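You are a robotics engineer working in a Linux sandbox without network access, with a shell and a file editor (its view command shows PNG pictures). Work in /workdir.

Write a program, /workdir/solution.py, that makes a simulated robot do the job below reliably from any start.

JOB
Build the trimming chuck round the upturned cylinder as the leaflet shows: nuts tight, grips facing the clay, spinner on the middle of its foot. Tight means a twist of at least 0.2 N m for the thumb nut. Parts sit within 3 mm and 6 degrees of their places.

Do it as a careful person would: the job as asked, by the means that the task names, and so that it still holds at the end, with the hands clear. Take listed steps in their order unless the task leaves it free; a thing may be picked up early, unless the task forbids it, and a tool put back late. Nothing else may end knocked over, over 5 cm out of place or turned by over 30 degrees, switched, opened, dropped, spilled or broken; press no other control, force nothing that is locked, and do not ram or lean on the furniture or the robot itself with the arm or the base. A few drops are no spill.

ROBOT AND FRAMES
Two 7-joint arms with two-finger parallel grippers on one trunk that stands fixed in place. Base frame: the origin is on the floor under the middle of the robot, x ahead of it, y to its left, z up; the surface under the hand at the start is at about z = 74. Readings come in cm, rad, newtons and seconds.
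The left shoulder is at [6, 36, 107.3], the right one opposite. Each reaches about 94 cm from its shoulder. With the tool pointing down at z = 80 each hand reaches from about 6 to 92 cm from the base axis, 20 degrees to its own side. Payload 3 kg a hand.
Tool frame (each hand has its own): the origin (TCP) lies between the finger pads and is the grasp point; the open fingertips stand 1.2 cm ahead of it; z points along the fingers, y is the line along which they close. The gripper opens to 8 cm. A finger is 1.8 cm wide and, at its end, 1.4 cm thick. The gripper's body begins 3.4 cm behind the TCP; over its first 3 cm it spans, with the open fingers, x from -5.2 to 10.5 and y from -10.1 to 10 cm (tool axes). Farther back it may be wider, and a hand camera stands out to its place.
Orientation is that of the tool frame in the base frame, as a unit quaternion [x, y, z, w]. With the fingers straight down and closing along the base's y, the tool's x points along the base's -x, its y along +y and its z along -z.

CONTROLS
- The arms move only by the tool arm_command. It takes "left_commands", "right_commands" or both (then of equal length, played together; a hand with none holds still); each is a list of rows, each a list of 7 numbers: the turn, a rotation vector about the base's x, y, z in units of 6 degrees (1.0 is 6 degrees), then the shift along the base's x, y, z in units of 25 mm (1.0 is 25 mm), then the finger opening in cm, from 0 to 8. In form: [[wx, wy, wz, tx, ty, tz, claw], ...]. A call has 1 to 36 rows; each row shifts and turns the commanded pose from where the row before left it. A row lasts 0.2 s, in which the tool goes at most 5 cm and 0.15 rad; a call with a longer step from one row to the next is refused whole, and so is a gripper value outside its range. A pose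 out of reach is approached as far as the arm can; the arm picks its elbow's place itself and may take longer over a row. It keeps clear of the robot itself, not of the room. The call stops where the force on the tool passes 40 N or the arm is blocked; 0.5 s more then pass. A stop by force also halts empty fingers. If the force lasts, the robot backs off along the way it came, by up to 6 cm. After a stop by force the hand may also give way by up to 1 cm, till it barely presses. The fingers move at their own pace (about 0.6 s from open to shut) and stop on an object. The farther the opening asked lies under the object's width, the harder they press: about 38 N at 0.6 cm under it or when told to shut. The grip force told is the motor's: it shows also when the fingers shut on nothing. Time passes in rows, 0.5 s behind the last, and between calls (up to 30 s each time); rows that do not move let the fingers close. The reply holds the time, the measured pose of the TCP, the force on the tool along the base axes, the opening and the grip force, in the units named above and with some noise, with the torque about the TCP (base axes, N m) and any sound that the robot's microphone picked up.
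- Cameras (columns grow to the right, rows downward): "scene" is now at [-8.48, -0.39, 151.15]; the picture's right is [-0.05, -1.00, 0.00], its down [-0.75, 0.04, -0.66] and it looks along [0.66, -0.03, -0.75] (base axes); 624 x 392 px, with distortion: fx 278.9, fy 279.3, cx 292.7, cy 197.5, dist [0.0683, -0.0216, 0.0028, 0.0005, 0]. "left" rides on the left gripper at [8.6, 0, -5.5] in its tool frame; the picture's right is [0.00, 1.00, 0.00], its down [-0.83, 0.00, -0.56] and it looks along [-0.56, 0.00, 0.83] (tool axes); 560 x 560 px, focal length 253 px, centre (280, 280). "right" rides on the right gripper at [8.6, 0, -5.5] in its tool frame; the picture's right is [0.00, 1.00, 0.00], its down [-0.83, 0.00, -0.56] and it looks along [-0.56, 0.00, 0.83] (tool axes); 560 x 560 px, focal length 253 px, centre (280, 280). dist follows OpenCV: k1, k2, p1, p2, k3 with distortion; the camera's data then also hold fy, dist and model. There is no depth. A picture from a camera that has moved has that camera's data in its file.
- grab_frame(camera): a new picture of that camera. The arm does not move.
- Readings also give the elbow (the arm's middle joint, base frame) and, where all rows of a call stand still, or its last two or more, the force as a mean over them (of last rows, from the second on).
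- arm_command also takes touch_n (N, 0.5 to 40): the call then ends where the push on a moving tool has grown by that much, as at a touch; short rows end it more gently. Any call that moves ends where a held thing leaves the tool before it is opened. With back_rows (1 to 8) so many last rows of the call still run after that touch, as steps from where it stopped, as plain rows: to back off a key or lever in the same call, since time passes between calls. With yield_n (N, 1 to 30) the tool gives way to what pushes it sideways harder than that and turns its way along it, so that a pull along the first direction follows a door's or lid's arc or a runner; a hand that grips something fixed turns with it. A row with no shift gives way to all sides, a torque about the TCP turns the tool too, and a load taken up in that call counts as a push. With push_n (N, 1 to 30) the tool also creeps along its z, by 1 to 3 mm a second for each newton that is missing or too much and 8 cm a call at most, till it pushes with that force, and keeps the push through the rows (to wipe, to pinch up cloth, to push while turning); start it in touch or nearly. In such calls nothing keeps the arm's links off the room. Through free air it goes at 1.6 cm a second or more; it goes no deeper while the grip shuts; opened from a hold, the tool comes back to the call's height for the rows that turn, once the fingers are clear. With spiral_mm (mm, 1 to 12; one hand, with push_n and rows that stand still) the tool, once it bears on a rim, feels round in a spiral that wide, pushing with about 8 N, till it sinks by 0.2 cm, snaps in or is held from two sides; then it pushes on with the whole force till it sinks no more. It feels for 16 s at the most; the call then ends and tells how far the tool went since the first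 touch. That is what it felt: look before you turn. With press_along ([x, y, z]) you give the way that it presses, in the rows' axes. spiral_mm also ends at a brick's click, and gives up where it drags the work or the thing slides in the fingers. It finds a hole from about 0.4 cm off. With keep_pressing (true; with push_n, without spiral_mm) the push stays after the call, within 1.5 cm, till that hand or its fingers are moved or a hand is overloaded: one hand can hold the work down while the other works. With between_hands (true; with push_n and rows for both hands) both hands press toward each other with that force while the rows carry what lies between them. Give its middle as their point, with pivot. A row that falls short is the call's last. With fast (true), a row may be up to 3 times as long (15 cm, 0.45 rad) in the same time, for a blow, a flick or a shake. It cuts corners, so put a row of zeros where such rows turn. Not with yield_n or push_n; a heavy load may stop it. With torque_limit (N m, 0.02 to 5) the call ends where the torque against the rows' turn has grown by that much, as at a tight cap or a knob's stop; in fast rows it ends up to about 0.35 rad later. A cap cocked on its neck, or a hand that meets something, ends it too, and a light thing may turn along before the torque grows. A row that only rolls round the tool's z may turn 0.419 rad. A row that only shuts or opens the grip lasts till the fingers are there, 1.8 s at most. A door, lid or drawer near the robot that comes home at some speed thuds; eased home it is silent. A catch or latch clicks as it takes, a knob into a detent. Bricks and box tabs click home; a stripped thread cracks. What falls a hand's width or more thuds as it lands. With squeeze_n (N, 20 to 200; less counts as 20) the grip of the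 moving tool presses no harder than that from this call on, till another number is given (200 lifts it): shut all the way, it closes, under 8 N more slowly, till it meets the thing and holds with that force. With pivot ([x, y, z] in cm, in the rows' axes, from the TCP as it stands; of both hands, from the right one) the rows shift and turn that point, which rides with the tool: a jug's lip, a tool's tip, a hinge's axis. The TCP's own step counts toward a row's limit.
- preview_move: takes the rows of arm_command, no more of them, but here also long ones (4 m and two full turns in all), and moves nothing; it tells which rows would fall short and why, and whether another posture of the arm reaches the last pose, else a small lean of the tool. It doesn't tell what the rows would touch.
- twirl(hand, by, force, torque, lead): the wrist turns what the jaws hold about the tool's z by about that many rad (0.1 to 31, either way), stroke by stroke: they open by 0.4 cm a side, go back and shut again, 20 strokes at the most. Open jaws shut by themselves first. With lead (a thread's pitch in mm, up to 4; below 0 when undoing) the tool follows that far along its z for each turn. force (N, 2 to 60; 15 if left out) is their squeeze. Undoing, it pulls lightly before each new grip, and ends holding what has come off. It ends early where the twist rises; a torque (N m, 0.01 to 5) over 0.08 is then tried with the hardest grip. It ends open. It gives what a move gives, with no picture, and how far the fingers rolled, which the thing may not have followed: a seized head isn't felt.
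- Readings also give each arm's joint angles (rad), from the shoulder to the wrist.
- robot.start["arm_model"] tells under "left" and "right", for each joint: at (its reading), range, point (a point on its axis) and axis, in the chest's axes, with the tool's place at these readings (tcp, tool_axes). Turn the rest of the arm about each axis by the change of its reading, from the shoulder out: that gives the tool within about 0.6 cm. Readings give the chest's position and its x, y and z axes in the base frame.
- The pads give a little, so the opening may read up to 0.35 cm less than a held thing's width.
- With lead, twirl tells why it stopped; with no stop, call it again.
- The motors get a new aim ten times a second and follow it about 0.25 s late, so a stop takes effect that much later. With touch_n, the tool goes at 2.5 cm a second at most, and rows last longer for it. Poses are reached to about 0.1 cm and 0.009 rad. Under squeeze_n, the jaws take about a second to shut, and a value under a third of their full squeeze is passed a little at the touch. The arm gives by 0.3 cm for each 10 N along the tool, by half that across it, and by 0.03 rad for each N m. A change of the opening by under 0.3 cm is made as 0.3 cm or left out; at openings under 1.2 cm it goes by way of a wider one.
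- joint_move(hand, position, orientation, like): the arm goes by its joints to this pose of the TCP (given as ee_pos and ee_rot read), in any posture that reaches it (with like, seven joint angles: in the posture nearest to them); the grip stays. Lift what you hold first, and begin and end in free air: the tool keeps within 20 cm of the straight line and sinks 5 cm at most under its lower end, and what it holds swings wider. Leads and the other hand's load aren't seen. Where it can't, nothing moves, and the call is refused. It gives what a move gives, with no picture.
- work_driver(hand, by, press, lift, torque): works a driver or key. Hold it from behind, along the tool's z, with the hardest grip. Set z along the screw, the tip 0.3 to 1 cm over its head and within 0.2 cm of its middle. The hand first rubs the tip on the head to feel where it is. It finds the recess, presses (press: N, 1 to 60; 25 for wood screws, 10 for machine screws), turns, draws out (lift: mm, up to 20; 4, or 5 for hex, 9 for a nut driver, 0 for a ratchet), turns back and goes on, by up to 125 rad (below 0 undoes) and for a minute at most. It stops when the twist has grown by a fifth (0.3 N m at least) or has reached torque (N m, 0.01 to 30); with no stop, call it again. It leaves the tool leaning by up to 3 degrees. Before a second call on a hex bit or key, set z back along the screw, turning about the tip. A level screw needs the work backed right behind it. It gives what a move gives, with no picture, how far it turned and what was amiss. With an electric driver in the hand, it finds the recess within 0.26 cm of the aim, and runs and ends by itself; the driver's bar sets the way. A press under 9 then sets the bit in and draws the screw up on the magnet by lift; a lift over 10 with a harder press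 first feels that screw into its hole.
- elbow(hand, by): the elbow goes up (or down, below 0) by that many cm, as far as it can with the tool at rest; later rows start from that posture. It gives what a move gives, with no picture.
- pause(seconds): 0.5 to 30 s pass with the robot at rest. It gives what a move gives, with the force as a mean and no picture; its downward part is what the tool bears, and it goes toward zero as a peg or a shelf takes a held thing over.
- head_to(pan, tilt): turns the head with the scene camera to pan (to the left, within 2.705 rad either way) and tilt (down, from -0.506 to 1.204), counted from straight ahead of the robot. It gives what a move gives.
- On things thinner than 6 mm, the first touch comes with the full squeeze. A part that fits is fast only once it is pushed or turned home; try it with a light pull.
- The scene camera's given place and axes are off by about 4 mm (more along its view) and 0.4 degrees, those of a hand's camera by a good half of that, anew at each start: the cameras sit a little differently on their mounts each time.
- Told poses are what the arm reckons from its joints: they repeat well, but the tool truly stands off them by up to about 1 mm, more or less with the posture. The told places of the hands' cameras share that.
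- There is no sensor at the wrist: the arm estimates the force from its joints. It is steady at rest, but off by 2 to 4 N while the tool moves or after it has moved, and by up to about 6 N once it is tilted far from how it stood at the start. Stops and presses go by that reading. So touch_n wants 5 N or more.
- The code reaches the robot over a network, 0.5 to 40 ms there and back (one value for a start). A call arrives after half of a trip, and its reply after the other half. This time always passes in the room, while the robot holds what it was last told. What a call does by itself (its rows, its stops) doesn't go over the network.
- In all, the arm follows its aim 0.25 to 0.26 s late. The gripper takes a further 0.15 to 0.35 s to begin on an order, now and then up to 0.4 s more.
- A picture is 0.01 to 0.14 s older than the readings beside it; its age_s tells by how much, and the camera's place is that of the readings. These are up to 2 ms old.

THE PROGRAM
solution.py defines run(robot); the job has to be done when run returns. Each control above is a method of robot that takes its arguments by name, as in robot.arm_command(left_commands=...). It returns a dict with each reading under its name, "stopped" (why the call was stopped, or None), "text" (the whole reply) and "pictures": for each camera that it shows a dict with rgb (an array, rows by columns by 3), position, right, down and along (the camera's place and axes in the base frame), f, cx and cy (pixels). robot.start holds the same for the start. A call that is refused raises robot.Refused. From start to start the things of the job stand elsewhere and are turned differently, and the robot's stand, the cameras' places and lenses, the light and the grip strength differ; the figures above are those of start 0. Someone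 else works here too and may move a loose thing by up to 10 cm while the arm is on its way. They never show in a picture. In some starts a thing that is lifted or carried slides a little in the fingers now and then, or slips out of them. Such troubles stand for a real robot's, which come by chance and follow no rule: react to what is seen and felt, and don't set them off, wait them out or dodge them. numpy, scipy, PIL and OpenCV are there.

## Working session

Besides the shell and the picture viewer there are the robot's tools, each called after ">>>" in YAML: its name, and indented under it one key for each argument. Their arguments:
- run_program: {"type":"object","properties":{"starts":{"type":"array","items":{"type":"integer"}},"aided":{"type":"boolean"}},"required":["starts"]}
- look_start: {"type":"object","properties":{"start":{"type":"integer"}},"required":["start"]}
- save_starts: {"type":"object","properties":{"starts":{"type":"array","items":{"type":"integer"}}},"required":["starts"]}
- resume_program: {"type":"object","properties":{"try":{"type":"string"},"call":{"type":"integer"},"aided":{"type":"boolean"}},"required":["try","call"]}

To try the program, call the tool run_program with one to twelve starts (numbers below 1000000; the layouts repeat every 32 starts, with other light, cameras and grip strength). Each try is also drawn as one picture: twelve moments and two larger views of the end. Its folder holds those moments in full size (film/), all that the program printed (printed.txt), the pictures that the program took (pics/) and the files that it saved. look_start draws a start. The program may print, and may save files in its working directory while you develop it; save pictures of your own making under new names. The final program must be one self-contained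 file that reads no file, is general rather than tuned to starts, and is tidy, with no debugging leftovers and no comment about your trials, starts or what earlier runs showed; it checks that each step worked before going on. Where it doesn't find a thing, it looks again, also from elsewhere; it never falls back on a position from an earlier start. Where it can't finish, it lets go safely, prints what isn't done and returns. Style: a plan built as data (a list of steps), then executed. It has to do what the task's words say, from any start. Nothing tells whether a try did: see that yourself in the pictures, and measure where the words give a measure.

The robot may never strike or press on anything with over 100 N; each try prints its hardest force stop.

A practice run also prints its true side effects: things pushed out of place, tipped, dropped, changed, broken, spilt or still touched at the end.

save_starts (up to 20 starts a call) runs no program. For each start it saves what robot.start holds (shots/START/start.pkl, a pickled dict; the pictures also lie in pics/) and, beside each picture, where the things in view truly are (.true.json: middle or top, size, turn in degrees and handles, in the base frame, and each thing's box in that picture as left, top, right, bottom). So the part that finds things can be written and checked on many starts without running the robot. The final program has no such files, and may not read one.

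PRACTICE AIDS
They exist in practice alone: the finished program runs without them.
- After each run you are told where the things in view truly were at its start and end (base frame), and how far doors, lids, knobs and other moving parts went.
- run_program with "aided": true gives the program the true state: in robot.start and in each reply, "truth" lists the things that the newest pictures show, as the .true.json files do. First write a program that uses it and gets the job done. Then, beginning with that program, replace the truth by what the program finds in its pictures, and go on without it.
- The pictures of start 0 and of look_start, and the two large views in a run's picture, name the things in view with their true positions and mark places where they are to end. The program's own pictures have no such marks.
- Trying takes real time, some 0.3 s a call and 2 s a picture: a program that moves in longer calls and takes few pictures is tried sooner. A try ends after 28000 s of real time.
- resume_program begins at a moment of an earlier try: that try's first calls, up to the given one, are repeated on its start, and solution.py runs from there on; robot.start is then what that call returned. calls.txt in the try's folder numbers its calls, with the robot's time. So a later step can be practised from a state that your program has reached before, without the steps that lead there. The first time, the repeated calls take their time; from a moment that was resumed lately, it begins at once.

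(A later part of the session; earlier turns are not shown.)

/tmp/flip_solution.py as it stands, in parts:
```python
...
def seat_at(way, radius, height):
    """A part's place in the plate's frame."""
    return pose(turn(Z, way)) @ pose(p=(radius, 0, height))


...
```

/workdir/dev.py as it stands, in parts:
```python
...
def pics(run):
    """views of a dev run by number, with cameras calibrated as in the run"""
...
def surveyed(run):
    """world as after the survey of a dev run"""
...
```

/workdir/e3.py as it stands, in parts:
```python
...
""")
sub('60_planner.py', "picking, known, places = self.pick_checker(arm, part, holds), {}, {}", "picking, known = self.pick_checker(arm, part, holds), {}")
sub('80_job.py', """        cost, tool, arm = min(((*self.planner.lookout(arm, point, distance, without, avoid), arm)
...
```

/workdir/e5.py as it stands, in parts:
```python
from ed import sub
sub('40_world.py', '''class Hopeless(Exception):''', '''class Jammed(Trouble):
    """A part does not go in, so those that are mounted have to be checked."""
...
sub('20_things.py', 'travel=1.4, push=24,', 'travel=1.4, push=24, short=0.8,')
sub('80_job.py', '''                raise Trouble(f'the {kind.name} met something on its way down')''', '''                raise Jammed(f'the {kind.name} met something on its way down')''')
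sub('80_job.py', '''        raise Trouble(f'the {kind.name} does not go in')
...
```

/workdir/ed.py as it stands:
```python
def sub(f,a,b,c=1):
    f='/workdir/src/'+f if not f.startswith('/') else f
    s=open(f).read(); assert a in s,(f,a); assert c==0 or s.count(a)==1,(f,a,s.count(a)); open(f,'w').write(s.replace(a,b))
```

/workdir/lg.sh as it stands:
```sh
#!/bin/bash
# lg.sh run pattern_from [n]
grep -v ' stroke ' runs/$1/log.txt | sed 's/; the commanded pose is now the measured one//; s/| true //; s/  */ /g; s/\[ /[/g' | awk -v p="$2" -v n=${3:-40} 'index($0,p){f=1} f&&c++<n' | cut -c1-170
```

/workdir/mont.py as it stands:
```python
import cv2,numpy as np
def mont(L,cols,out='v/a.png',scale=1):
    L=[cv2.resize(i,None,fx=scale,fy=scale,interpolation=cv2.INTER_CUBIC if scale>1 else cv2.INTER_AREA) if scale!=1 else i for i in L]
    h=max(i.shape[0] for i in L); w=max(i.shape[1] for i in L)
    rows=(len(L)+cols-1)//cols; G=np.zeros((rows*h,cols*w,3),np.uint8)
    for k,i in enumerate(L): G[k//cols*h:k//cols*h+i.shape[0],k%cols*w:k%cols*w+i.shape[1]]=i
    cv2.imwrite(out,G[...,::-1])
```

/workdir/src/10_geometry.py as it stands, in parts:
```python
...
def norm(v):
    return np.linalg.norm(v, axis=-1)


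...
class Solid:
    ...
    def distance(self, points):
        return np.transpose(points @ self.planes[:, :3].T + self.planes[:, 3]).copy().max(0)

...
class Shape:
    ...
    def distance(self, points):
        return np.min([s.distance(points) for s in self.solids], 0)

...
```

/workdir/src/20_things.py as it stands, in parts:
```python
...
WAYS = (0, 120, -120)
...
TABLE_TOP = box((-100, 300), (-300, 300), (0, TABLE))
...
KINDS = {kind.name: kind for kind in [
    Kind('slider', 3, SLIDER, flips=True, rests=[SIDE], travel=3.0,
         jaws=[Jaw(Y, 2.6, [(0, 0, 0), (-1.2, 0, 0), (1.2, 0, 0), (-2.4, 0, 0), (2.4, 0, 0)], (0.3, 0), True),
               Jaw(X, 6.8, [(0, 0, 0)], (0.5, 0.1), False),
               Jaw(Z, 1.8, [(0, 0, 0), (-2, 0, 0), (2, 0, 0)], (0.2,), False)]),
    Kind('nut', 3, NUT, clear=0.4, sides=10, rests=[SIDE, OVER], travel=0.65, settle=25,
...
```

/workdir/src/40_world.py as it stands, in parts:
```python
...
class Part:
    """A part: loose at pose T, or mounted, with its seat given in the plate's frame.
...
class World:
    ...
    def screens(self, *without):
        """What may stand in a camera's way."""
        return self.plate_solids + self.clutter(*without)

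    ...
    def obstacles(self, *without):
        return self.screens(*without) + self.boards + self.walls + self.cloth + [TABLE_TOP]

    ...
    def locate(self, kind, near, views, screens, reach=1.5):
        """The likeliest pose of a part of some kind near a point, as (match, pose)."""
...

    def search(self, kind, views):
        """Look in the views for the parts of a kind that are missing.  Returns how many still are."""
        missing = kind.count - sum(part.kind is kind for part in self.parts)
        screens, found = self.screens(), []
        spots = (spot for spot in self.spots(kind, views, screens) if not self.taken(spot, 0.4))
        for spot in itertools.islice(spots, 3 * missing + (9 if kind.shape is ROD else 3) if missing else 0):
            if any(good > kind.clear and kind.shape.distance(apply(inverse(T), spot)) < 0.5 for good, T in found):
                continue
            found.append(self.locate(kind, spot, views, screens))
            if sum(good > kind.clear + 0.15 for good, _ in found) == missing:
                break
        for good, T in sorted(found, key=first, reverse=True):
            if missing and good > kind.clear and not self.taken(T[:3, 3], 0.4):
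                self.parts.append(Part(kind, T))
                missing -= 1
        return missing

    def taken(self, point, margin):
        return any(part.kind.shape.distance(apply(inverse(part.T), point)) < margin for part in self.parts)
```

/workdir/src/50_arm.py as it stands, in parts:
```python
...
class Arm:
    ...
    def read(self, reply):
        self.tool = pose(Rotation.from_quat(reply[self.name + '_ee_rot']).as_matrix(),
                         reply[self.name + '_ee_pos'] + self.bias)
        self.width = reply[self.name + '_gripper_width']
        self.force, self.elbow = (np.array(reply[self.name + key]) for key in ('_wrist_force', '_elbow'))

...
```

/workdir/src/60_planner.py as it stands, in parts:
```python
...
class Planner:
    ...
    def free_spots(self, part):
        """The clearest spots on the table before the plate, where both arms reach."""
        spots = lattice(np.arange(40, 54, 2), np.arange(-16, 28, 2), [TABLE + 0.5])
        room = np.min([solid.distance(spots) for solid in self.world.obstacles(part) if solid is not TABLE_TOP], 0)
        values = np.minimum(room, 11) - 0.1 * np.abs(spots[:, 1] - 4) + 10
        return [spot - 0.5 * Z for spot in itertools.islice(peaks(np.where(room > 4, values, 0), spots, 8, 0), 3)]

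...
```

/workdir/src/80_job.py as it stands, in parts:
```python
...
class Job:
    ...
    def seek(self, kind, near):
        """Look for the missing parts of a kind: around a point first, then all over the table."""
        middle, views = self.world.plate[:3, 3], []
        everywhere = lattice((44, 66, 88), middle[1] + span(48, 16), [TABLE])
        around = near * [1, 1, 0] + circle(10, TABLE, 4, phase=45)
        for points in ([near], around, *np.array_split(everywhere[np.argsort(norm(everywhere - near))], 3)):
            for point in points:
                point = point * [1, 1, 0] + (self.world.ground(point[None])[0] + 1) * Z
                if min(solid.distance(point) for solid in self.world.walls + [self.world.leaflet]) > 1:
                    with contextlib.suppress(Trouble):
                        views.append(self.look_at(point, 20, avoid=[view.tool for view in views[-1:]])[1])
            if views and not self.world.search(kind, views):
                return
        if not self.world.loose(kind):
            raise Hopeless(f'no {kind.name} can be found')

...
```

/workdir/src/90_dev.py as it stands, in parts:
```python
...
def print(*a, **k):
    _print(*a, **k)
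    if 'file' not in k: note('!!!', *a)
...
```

```bash
cd /workdir && ./lg.sh 038_start70 'mount a grip 0' 90 | cut -c1-150 | grep -v '] plate'
```

```text
[444s c321 p63] ===== mount a grip 0 
[449s c322 p63] elbow [10.79 -35.49 139.61] 16.51 
[449s c323 p63] now [10.79 -35.49 139.61] 
[450s c324 p63] elbow [11.11 -34.9 139.5 ] 17.1 
[451s c325 p63] now [11.11 -34.9 139.5 ] 
[452s c326 p63] elbow [12.77 -34.29 139.2 ] 17.71 
[453s c327 p63] now [12.77 -34.29 139.2 ] 
[454s c328 p63] elbow [16.09 -33.38 138.19] 18.62 
[455s c329 p63] now [16.09 -33.38 138.19] 
[456s c331 p64] follow grip 0.89 0.05 0.38 grip err [-0.04 0.08 -0.02] yaw -8/-8.0 tilt 0/0
[456s c331 p64] move grip right True 4.4 lean 16 16 open 4.2 
[456s c331 p64] elbow [18.91 -33.4 137.17] 18.6 
[458s c332 p64] now [18.91 -33.4 137.17] 
[459s c333 p64] elbow [20.5 -32.1 136.3] 19.9 
[460s c334 p64] now [20.5 -32.1 136.3] 
[461s c336 p65] follow grip 0.89 0.04 0.05 grip err [-0.05 0.04 -0.02] yaw -8/-8.0 tilt 0/0
[473s c345 p65] gripped 2.27 [-0.4 -1.1 1.3] 
[473s c346 p66] record 0.86 0.4 [-0.13 -0.01 0.05] [0.17 -0.15 0.37] grip err [-0.06 0.09 -0.02] yaw -8/-8.0 tilt 0/0
[476s c348 p66] elbow [13.3 -34.02 139.09] 17.98 
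[477s c349 p66] now [13.3 -34.02 139.09] 
[484s c355 p67] load [0.64 0.64 0.78 0.64 0.78] [0. 0. 0.] [0. -0. -0.] grip err [-0.04 0.09 -0.05] yaw 3/3.0 tilt 0/0
[492s c360 p67] touch -0.17 [0.9 -2.2 2.2] [0.06 -0.06] 
[495s c361 p67] push -1.05 [0.7 -2. 1.8] 
[496s c363 p68] load [0.7 0.72 0.88 0.54 0.88] [0. -0. -0.] [-0. 0. 0.] grip err [-0.05 0.09 -0.05] yaw 2/2.0 tilt 0/0
[504s c368 p68] touch -0.14 [0.8 -1.5 1.6] [-0.05 -0.01] 
[507s c369 p68] push -0.99 [-0.6 -0.8 0.7] 
[509s c371 p69] load [0.73 0.62 0.81 0.62 0.81] [-0. 0. -0.] [0. -0. 0.] grip err [-0.04 0.07 -0.05] yaw 3/3.0 tilt 0/1
[516s c376 p69] touch -0.14 [0.1 -2.4 2.7] [-0.02 0.05] 
[519s c377 p69] push -1.04 [1. -0.8 1.3] 
[521s c378 p69] !!! mount a grip: the grip does not go in 
[524s c380 p69] set down 12 [41.22 4.01 76.18] 
[536s c389 p69] elbow [11.68 -32.5 139.31] 19.5 
[537s c390 p69] now [11.79 -32.4 139.18] 
[538s c391 p69] elbow [10.2 -34.3 139.6] 17.7 
[539s c392 p69] now [10.21 -34.2 139.59] 
[540s c393 p69] elbow [9.72 -35.39 139.69] 16.61 
[541s c394 p69] now [9.72 -35.39 139.69] 
[542s c395 p69] elbow [9.99 -36.29 139.7 ] 15.71 
[543s c396 p69] now [10.2 -36.21 139.71] 
[547s c399 p70] home rod 0.62 [0. 0. 0.] [-0.22 -0.07 0.27] rod err [0.01 0. -0.1 ] yaw 33/-58.0 tilt 0/0
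[548s c401 p71] home rod 0.7 [-0.02 -0.01 0. ] [0.17 -0.09 0.28] rod err [-0.06 -0.02 -0.09] yaw -27/-118.0 tilt 0/0
[550s c403 p72] home rod -0.07 [-0.06 0.05 -0. ] [-0.09 0.01 0. ] slider err [-1.97 -0.2 2.06] yaw -87/2.0 tilt 0/0
[554s c405 p73] home rod -0.17 [0.04 0.02 -0. ] [-0.11 0.03 2.83] slider err [-1.88 -0.23 2.05] yaw -84/2.0 tilt 0/0
[554s c405 p73] follow rod -0.09 0.35 9.35 slider err [-1.6 -0.45 2.06] yaw -94/2.0 tilt 0/0
[554s c405 p73] !!! mount a grip: the rod is not where it was 
[579s c414 p76] elbow [10.8 -36.49 139.59] 15.51 
[580s c415 p76] now [10.8 -36.49 139.59] 
[581s c416 p76] elbow [12.79 -35.01 139.19] 16.99 
[582s c417 p76] now [12.79 -35.01 139.19] 
[583s c418 p76] elbow [15.48 -33.1 138.4 ] 18.9 
[584s c419 p76] now [15.48 -33.1 138.4 ] 
[590s c424 p77] elbow [16.89 -32.1 137.83] 19.9 
[591s c425 p77] now [17. -32.11 137.8 ] 
[592s c426 p77] elbow [14.09 -34.11 138.89] 17.89 
[593s c427 p77] now [14.09 -34.11 138.89] 
[594s c428 p77] elbow [11.69 -35.71 139.51] 16.29 
[595s c429 p77] now [11.69 -35.71 139.51] 
[635s c437 p80] elbow [10.88 -36.3 139.6 ] 15.7 
[636s c438 p80] now [10.88 -36.31 139.59] 
[637s c439 p80] elbow [14. -34.81 139. ] 17.19 
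[638s c440 p80] now [13.9 -34.8 139. ] 
[639s c441 p80] elbow [17.21 -32.92 137.8 ] 19.08 
[640s c442 p80] now [17.21 -32.92 137.8 ] 
[646s c448 p81] elbow [15.4 -33.91 138.5 ] 18.09 
[647s c449 p81] now [15.4 -33.8 138.51] 
[648s c450 p81] elbow [12.32 -35.69 139.27] 16.31 
[649s c451 p81] now [12.32 -35.69 139.27] 
[684s c456 p83] follow rod 0.74 0.09 0.01 rod err [0.08 -0.01 0. ] yaw 90/180.0 tilt 90/90
[684s c456 p83] move rod left False 10.8 lean 32 False open 3.0 
[695s c458 p84] follow rod 0.62 1.07 4.44 rod err [-0.97 -0.06 -0.16] yaw 90/180.0 tilt 86/90
[695s c458 p84] move rod left False 9.8 lean 24 False open 3.0 
[699s c460 p85] follow rod 0.39 0.78 4.44 rod err [-0.21 -0.04 -0. ] yaw 90/180.0 tilt 90/90
[699s c460 p85] move rod left False 10.7 lean 32 False open 3.0 
[706s c462 p86] follow rod 0.32 0.03 0.08 rod err [-0.24 -0.03 -0. ] yaw 90/180.0 tilt 90/90
[717s c471 p86] gripped 1.15 [1. -2.2 1.1] 
[717s c472 p87] record -1 -1 [-0.06 0. -0.05] [0.03 1.55 0.05] rod err [-0.24 -0.05 -0. ] yaw 90/-112.0 tilt 90/90
[718s c473 p87] set down 57 [40.98 15.43 79.09] 
[739s c483 p88] follow rod 0.76 0.03 0.29 rod err [-0.02 0.03 -0. ] yaw -120/-30.0 tilt 0/0
[739s c483 p88] move rod left True 0.6 lean 0 0 open 3.0 
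[742s c485 p89] follow rod 0.78 0.01 0.17 rod err [-0.03 0.03 -0. ] yaw -120/-30.0 tilt 0/0
[752s c494 p89] gripped 1.18 [0.2 -1. 0.5] 
[752s c495 p90] record 0.56 0.07 [-0.06 0.01 0.13] [0.26 1.1 0.01] rod err [-0.03 0.03 -0. ] yaw -120/-30.0 tilt 0/0
[757s c498 p91] load [0.54 0.53 0.6 0.53 0.6 ] [-0. -0. -0.] [0. 0. -0.] rod err [-0.13 -0.02 0. ] yaw -88/2.0 tilt 0/0
```

```bash
cd /workdir && grep -n 'follow rod' runs/038_start9[035]/log.txt | awk -F'[][]' '{print $1,$2,$3,$4}' | sed 's/  */ /g' | grep -v 'true rod err' | cut -c1-140; cat > y12.py <<'E'
exec(open('dev.py').read())
def chuck(run):
    out=surveyed(run); w=out[0] if isinstance(out,tuple) else out
    for name,seats in (('slider',[seat_at(a,7.4,.9) for a in WAYS]),('rod',[seat_at(a,5.4,3) for a in WAYS[1:]]),('cushion',[seat_at(0,0,.5)]),('cylinder',[seat_at(0,0,5.25)])):
        w.parts=[p for p in w.parts if p.kind.name!=name]
        for s in seats: p=Part(KINDS[name],w.plate@s); p.seat=s; w.parts.append(p)
    return w
run=sys.argv[1]; w=chuck(run); V=pics(run)
for grp in eval(sys.argv[2]):
    views=[V(k) for k in grp]; kind=KINDS['rod']; scr=w.screens()
    spots=(s for s in w.spots(kind,views,scr) if not w.taken(s,.4))
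    res=[w.locate(kind,s,views,scr) for s in itertools.islice(spots,12)]
    print(grp,[(round(g,2),T[:3,3].round(0).tolist()) for g,T in sorted(res,key=first,reverse=True)[:4]])
E
sed -n 80,90p dev.py; python y12.py 038_start90 '[[84],[86],[88],[88,89,90,91,92],[88,89,90,91,92,93]]'
```

```text
runs/038_start90/log.txt:185: 688s c477 p83 follow rod -0.05 0.21 2.12 | true slider err -1.8 0.06 2.1 
runs/038_start90/log.txt:187: 705s c484 p85 follow rod 0.22 0.38 6.15 | true slider err 11.16 -9.18 -2.85
runs/038_start90/log.txt:189: 720s c491 p87 follow rod 0.13 0.05 5.64 | true slider err 11.48 9.5 -0.1 
runs/038_start90/log.txt:191: 798s c514 p94 follow rod 0.38 0.02 12.56 | true slider err 12.45 -7.6 -0.1 
runs/038_start90/log.txt:193: 804s c518 p95 follow rod 0.4 0.23 7.13 | true slider err 12.23 -7.52 -0.1 
runs/038_start90/log.txt:195: 810s c522 p96 follow rod 0.36 0.03 2.87 | true slider err 12.21 -7.54 -0.1 
runs/038_start90/log.txt:197: 815s c526 p97 follow rod 0.38 0.15 0.53 | true slider err 12.07 -7.48 -0.1 
runs/038_start93/log.txt:160: 615s c407 p78 follow rod -0.01 0.26 4.69 | true slider err -2.34 -0.16 2.04
runs/038_start93/log.txt:162: 634s c413 p80 follow rod 0.22 0.49 0.16 | true slider err 0.29 -2.36 -0.36
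runs/038_start93/log.txt:164: 651s c419 p82 follow rod 0.08 1.15 6.29 | true slider err 4.38 -1.74 -0.36
runs/038_start93/log.txt:166: 669s c425 p84 follow rod 0.09 0.09 10.21 | true slider err 0.79 -2.08 -0.34
runs/038_start93/log.txt:168: 686s c431 p86 follow rod 0.11 0.32 2.42 | true slider err -1.37 -2.58 -0.36
runs/038_start93/log.txt:170: 711s c439 p88 follow rod 0.11 2.49 0.59 | true slider err 9.86 10.46 -1.61
runs/038_start93/log.txt:172: 729s c447 p90 follow rod 0.4 0.26 0.61 | true slider err 8.35 -7.71 -2.5 
runs/038_start93/log.txt:174: 741s c451 p91 follow rod 0.41 0.21 0.05 | true slider err 8.38 -7.91 -2.5 
runs/038_start93/log.txt:176: 753s c455 p92 follow rod 0.42 0.04 0.02 | true slider err 8.35 -7.93 -2.5 
runs/038_start93/log.txt:178: 765s c459 p93 follow rod 0.39 0.15 0.11 | true slider err 8.34 -8.08 -2.5 
runs/038_start95/log.txt:191: 694s c477 p81 follow rod 0.05 0.12 5.89 | true slider err -1.79 -0. 1.93
runs/038_start95/log.txt:193: 713s c483 p83 follow rod 0.12 0.16 1.1 | true plate err 2.21 3.05 0.03
runs/038_start95/log.txt:195: 728s c489 p85 follow rod 0.15 1.88 13.34 | true slider err 3.17 4.81 -0.47
runs/038_start95/log.txt:214: 841s c547 p96 follow rod 0.93 0.1 0.34 | at 39.95 22.11 77. 
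runs/038_start95/log.txt:216: 843s c549 p97 follow rod 0.83 0.02 0.39 | at 39.93 22.11 77. 
    arms=[Arm(None,'right'),Arm(None,'left')]
    for a in arms: a.tool=a.parking; a.width=8
    return w,Planner(w,arms),V
[84] [(np.float64(0.35), [87.0, -8.0, 75.0]), (np.float64(0.1), [68.0, -11.0, 77.0]), (np.float64(0.09), [78.0, 5.0, 77.0]), (np.float64(0.06), [68.0, 10.0, 77.0])]
[86] [(np.float64(0.38), [72.0, -8.0, 79.0]), (np.float64(0.37), [87.0, 10.0, 77.0]), (np.float64(0.13), [76.0, -1.0, 77.0]), (np.float64(0.12), [87.0, -7.0, 75.0])]
[88] [(np.float64(0.3), [87.0, -6.0, 75.0]), (np.float64(0.28), [77.0, 6.0, 77.0]), (np.float64(0.01), [81.0, 35.0, 78.0]), (np.float64(-0.08), [72.0, 3.0, 79.0])]
[88, 89, 90, 91, 92] [(np.float64(0.21), [87.0, -7.0, 77.0]), (np.float64(0.18), [77.0, 6.0, 77.0]), (np.float64(0.04), [71.0, -10.0, 77.0]), (np.float64(-0.01), [81.0, 23.0, 78.0])]
[88, 89, 90, 91, 92, 93] [(np.float64(0.21), [87.0, -7.0, 77.0]), (np.float64(0.18), [77.0, 6.0, 77.0]), (np.float64(0.04), [71.0, -10.0, 77.0]), (np.float64(0.02), [56.0, 21.0, 75.0])]
```

```bash
cd /workdir && python y12.py 038_start70 '[[74],[74,75,76,77,78],[74,75,76,77,78,79,80,81,82]]'; python y12.py 034_start90 '[[95]]'; ./lg.sh 038_start95 'the rod is not where' 30 | grep -v '] plate' | cut -c1-140; grep -l 'mount a rod: ' runs/0[23]*/log.txt
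```

```text
[74] [(np.float64(0.19), [73.0, 21.0, 77.0]), (np.float64(-0.02), [68.0, 29.0, 77.0]), (np.float64(-0.16), [61.0, 24.0, 79.0]), (np.float64(-0.2), [71.0, 18.0, 81.0])]
[74, 75, 76, 77, 78] [(np.float64(0.7), [43.0, 4.0, 75.0]), (np.float64(-0.02), [72.0, 18.0, 77.0]), (np.float64(-0.14), [82.0, 44.0, 75.0]), (np.float64(-0.15), [79.0, 37.0, 77.0])]
[74, 75, 76, 77, 78, 79, 80, 81, 82] [(np.float64(0.59), [43.0, 4.0, 75.0]), (np.float64(0.02), [75.0, 44.0, 78.0]), (np.float64(-0.12), [60.0, 21.0, 79.0]), (np.float64(-0.14), [77.0, 38.0, 78.0])]
[95] [(np.float64(0.72), [71.0, 16.0, 75.0]), (np.float64(0.62), [74.0, 1.0, 79.0]), (np.float64(0.49), [76.0, 2.0, 77.0]), (np.float64(0.31), [70.0, 17.0, 75.0])]
[694s c477 p81] !!! mount a grip: the rod is not where it was 
[713s c483 p83] follow rod 0.12 0.16 1.1 plate err [2.21 3.05 0.03] yaw 60/-90.0 tilt 90/0
[713s c483 p83] !!! mount a grip: the rod is not where it was 
[728s c489 p85] follow rod 0.15 1.88 13.34 slider err [3.17 4.81 -0.47] yaw 12/0.0 tilt 90/0
[728s c489 p85] !!! mount a grip: the rod is not where it was 
[749s c495 p87] follow rod -0.11 1.01 18.96 rod err [-3.19 -1.9 -2.4 ] yaw 90/180.0 tilt 90/0
[749s c495 p87] !!! mount a grip: the rod is not where it was 
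[758s c501 p89] follow rod 0.65 0.1 0.19 rod err [0.13 0.17 -0. ] yaw 1/180.0 tilt 0/0
[758s c501 p89] move rod left True 0.9 lean 0 0 open 3.0 
[762s c503 p90] follow rod 0.52 0.16 0.76 rod err [-0.03 0.18 -0. ] yaw -0/180.0 tilt 0/0
[772s c512 p90] gripped 1.16 [1.4 -0.4 -0.6] 
[772s c513 p91] record 0.38 0.15 [0.08 0.01 -0.26] [-0.46 -4.77 -0.16] rod err [0.06 0.18 -0. ] yaw -1/180.0 tilt 0/0
[778s c516 p92] load [0.11 0.31 0.53 0.31 0.51] [-0.01 0.01 0.52] [0.14 12.79 0.05] rod err [-0.18 0.05 -0.47] yaw 90/-89.0 tilt 13/0
[778s c516 p92] !!! mount a grip: the rod has shifted too far in the fingers 
[781s c518 p92] set down 12 [39.96 21.99 79.26] 
[795s c527 p93] follow rod 0.61 3.07 89.99 rod err [-0.11 0.02 -0. ] yaw 90/-90.0 tilt 90/90
[795s c527 p93] move rod left False 10.5 lean 32 False open 3.0 
[811s c529 p94] follow rod 0.5 0.01 0.23 rod err [-0.11 0.01 -0. ] yaw 90/-90.0 tilt 90/90
[822s c538 p94] gripped 1.11 [1.3 0.8 -0.2] 
[822s c539 p95] record 0.14 -0.38 [0.02 0. 0.13] [0.14 -1.02 0.03] rod err [-0.11 0. -0. ] yaw 90/-90.0 tilt 90/90
[824s c540 p95] set down 57 [41.06 21.39 79.03] 
[841s c547 p96] follow rod 0.93 0.1 0.34 | at [39.95 22.11 77. ] yaw -119 tilt 180
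[841s c547 p96] move rod left True 0.6 lean 0 0 open 3.0 
[843s c549 p97] follow rod 0.83 0.02 0.39 | at [39.93 22.11 77. ] yaw -119 tilt 180
[854s c558 p97] gripped 1.16 [0.1 -0.1 -0.4] 
[854s c559 p98] record 0.57 0.08 [-0.18 0.01 0.23] [0.24 -0.41 0.03] rod err [-0.05 0.16 -0. ] yaw -119/61.0 tilt 180/180
[859s c562 p99] load [0.46 0.46 0.58 0.46 0.58] [0. 0. 0.] [0. -0. 0.] rod err [-0.09 0.07 0.01] yaw -90/90.0 tilt 180/180
[867s c567 p99] touch 0.23 [1.3 -0.2 -1.1] [-0.05 0.01] 
runs/023_start17/log.txt
runs/023_start19/log.txt
runs/025_start25/log.txt
runs/025_start28/log.txt
runs/025_start30/log.txt
runs/028_start59/log.txt
runs/030_start91/log.txt
runs/034_start90/log.txt
```

```bash
cd /workdir && cat > e6.py <<'E'
from ed import sub
sub('40_world.py', '''    def search(self, kind, views):
        """Look in the views for the parts of a kind that are missing.  Returns how many still are."""
''', '''    def search(self, kind, views, strict=False):
        """Look in the views for the parts of a kind that are missing.  Returns how many still are."""
''')
sub('40_world.py', '''        screens, found = self.screens(), []
''', '''        screens, found, sure = self.screens(), [], kind.clear + 0.2
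''')
sub('40_world.py', 'sum(good > kind.clear + 0.15 for good, _ in found)', 'sum(good > sure for good, _ in found)')
sub('40_world.py', 'if missing and good > kind.clear and not', 'if missing and good > (sure if strict else kind.clear) and not')
sub('80_job.py', '''            if views and not self.world.search(kind, views):
                return
''', '''            if views and not self.world.search(kind, views, strict=True):
                return
        self.world.search(kind, views)
''')
sub('60_planner.py', '''        room = np.min([solid.distance(spots) for solid in self.world.obstacles(part) if solid is not TABLE_TOP], 0)
''', '''        room = np.min([solid.distance(spots) for solid in self.world.obstacles(part) if solid is not TABLE_TOP]
                      + [norm((spots - T[:3, 3])[:, :2]) for T in self.shunned], 0)
''')
E
python e6.py && ./build.sh && grep -n 'def colour_map' -A14 src/30_vision.py; grep -h 'pressing\|pressed' runs/038_start{95,70}/log.txt
```

```text
2028 solution.py
255:def colour_map(colour, points, views, screens=()):
256-    """How much each point is of a colour, over all views that show it; nearer views count more."""
257-    total, count = np.zeros(len(points)), np.full(len(points), 1e-9)
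258-    for view in views:
259-        column, row = view.project(points)[0].round().astype(int).clip(0, len(view.rgb) - 1).T
260-        weight = view.sees(points, screens) / norm(points - view.eye) ** 4
261-        total += weight * view.colour(colour)[row, column]
262-        count += weight
263-    return total / count
264-
265-
266-def calibrate(camera, plate, views):
267-    """Find how a camera sits on its mount, from views of the plate's rings.  Returns the plate's pose."""
268-    change = np.zeros(10)
269-    prior = np.diag(1 / np.array([0.3, 0.3, 0.3, 0.3, 0.3, 0.3, 1, 1, 0.06, 1]) ** 2)
[914s c600 p104] pressing 2.05 [-0.4  0.   0.7] 
[917s c601 p104] pressed 2.05 [-3.9  3.1 23.4] 
[967s c636 p111] pressing 2.74 [-0.4 -0.8 -0.2] 
[971s c637 p111] pressed 2.74 [ 0.2 -0.5  1.9] 
[1027s c675 p116] pressing 2.01 [-1.5  0.2  1.7] 
[1031s c676 p116] pressed 2.0 [-2.  -0.1  2.7] 
[846s c566 p99] pressing 2.55 [-0.7 -2.1  2.5] 
[850s c567 p99] pressed 2.59 [-3.8 -5.5 21.5] 
[976s c647 p107] pressing 2.24 [ 0.7 -2.1  3.4] 
[979s c648 p107] pressed 2.24 [ 0.  -2.4  4.3] 
[1157s c722 p118] pressing 2.22 [ 1.2 -1.2 -0.2] 
[1160s c723 p118] pressed 2.18 [ 0.4 -0.7  4.2] 
```

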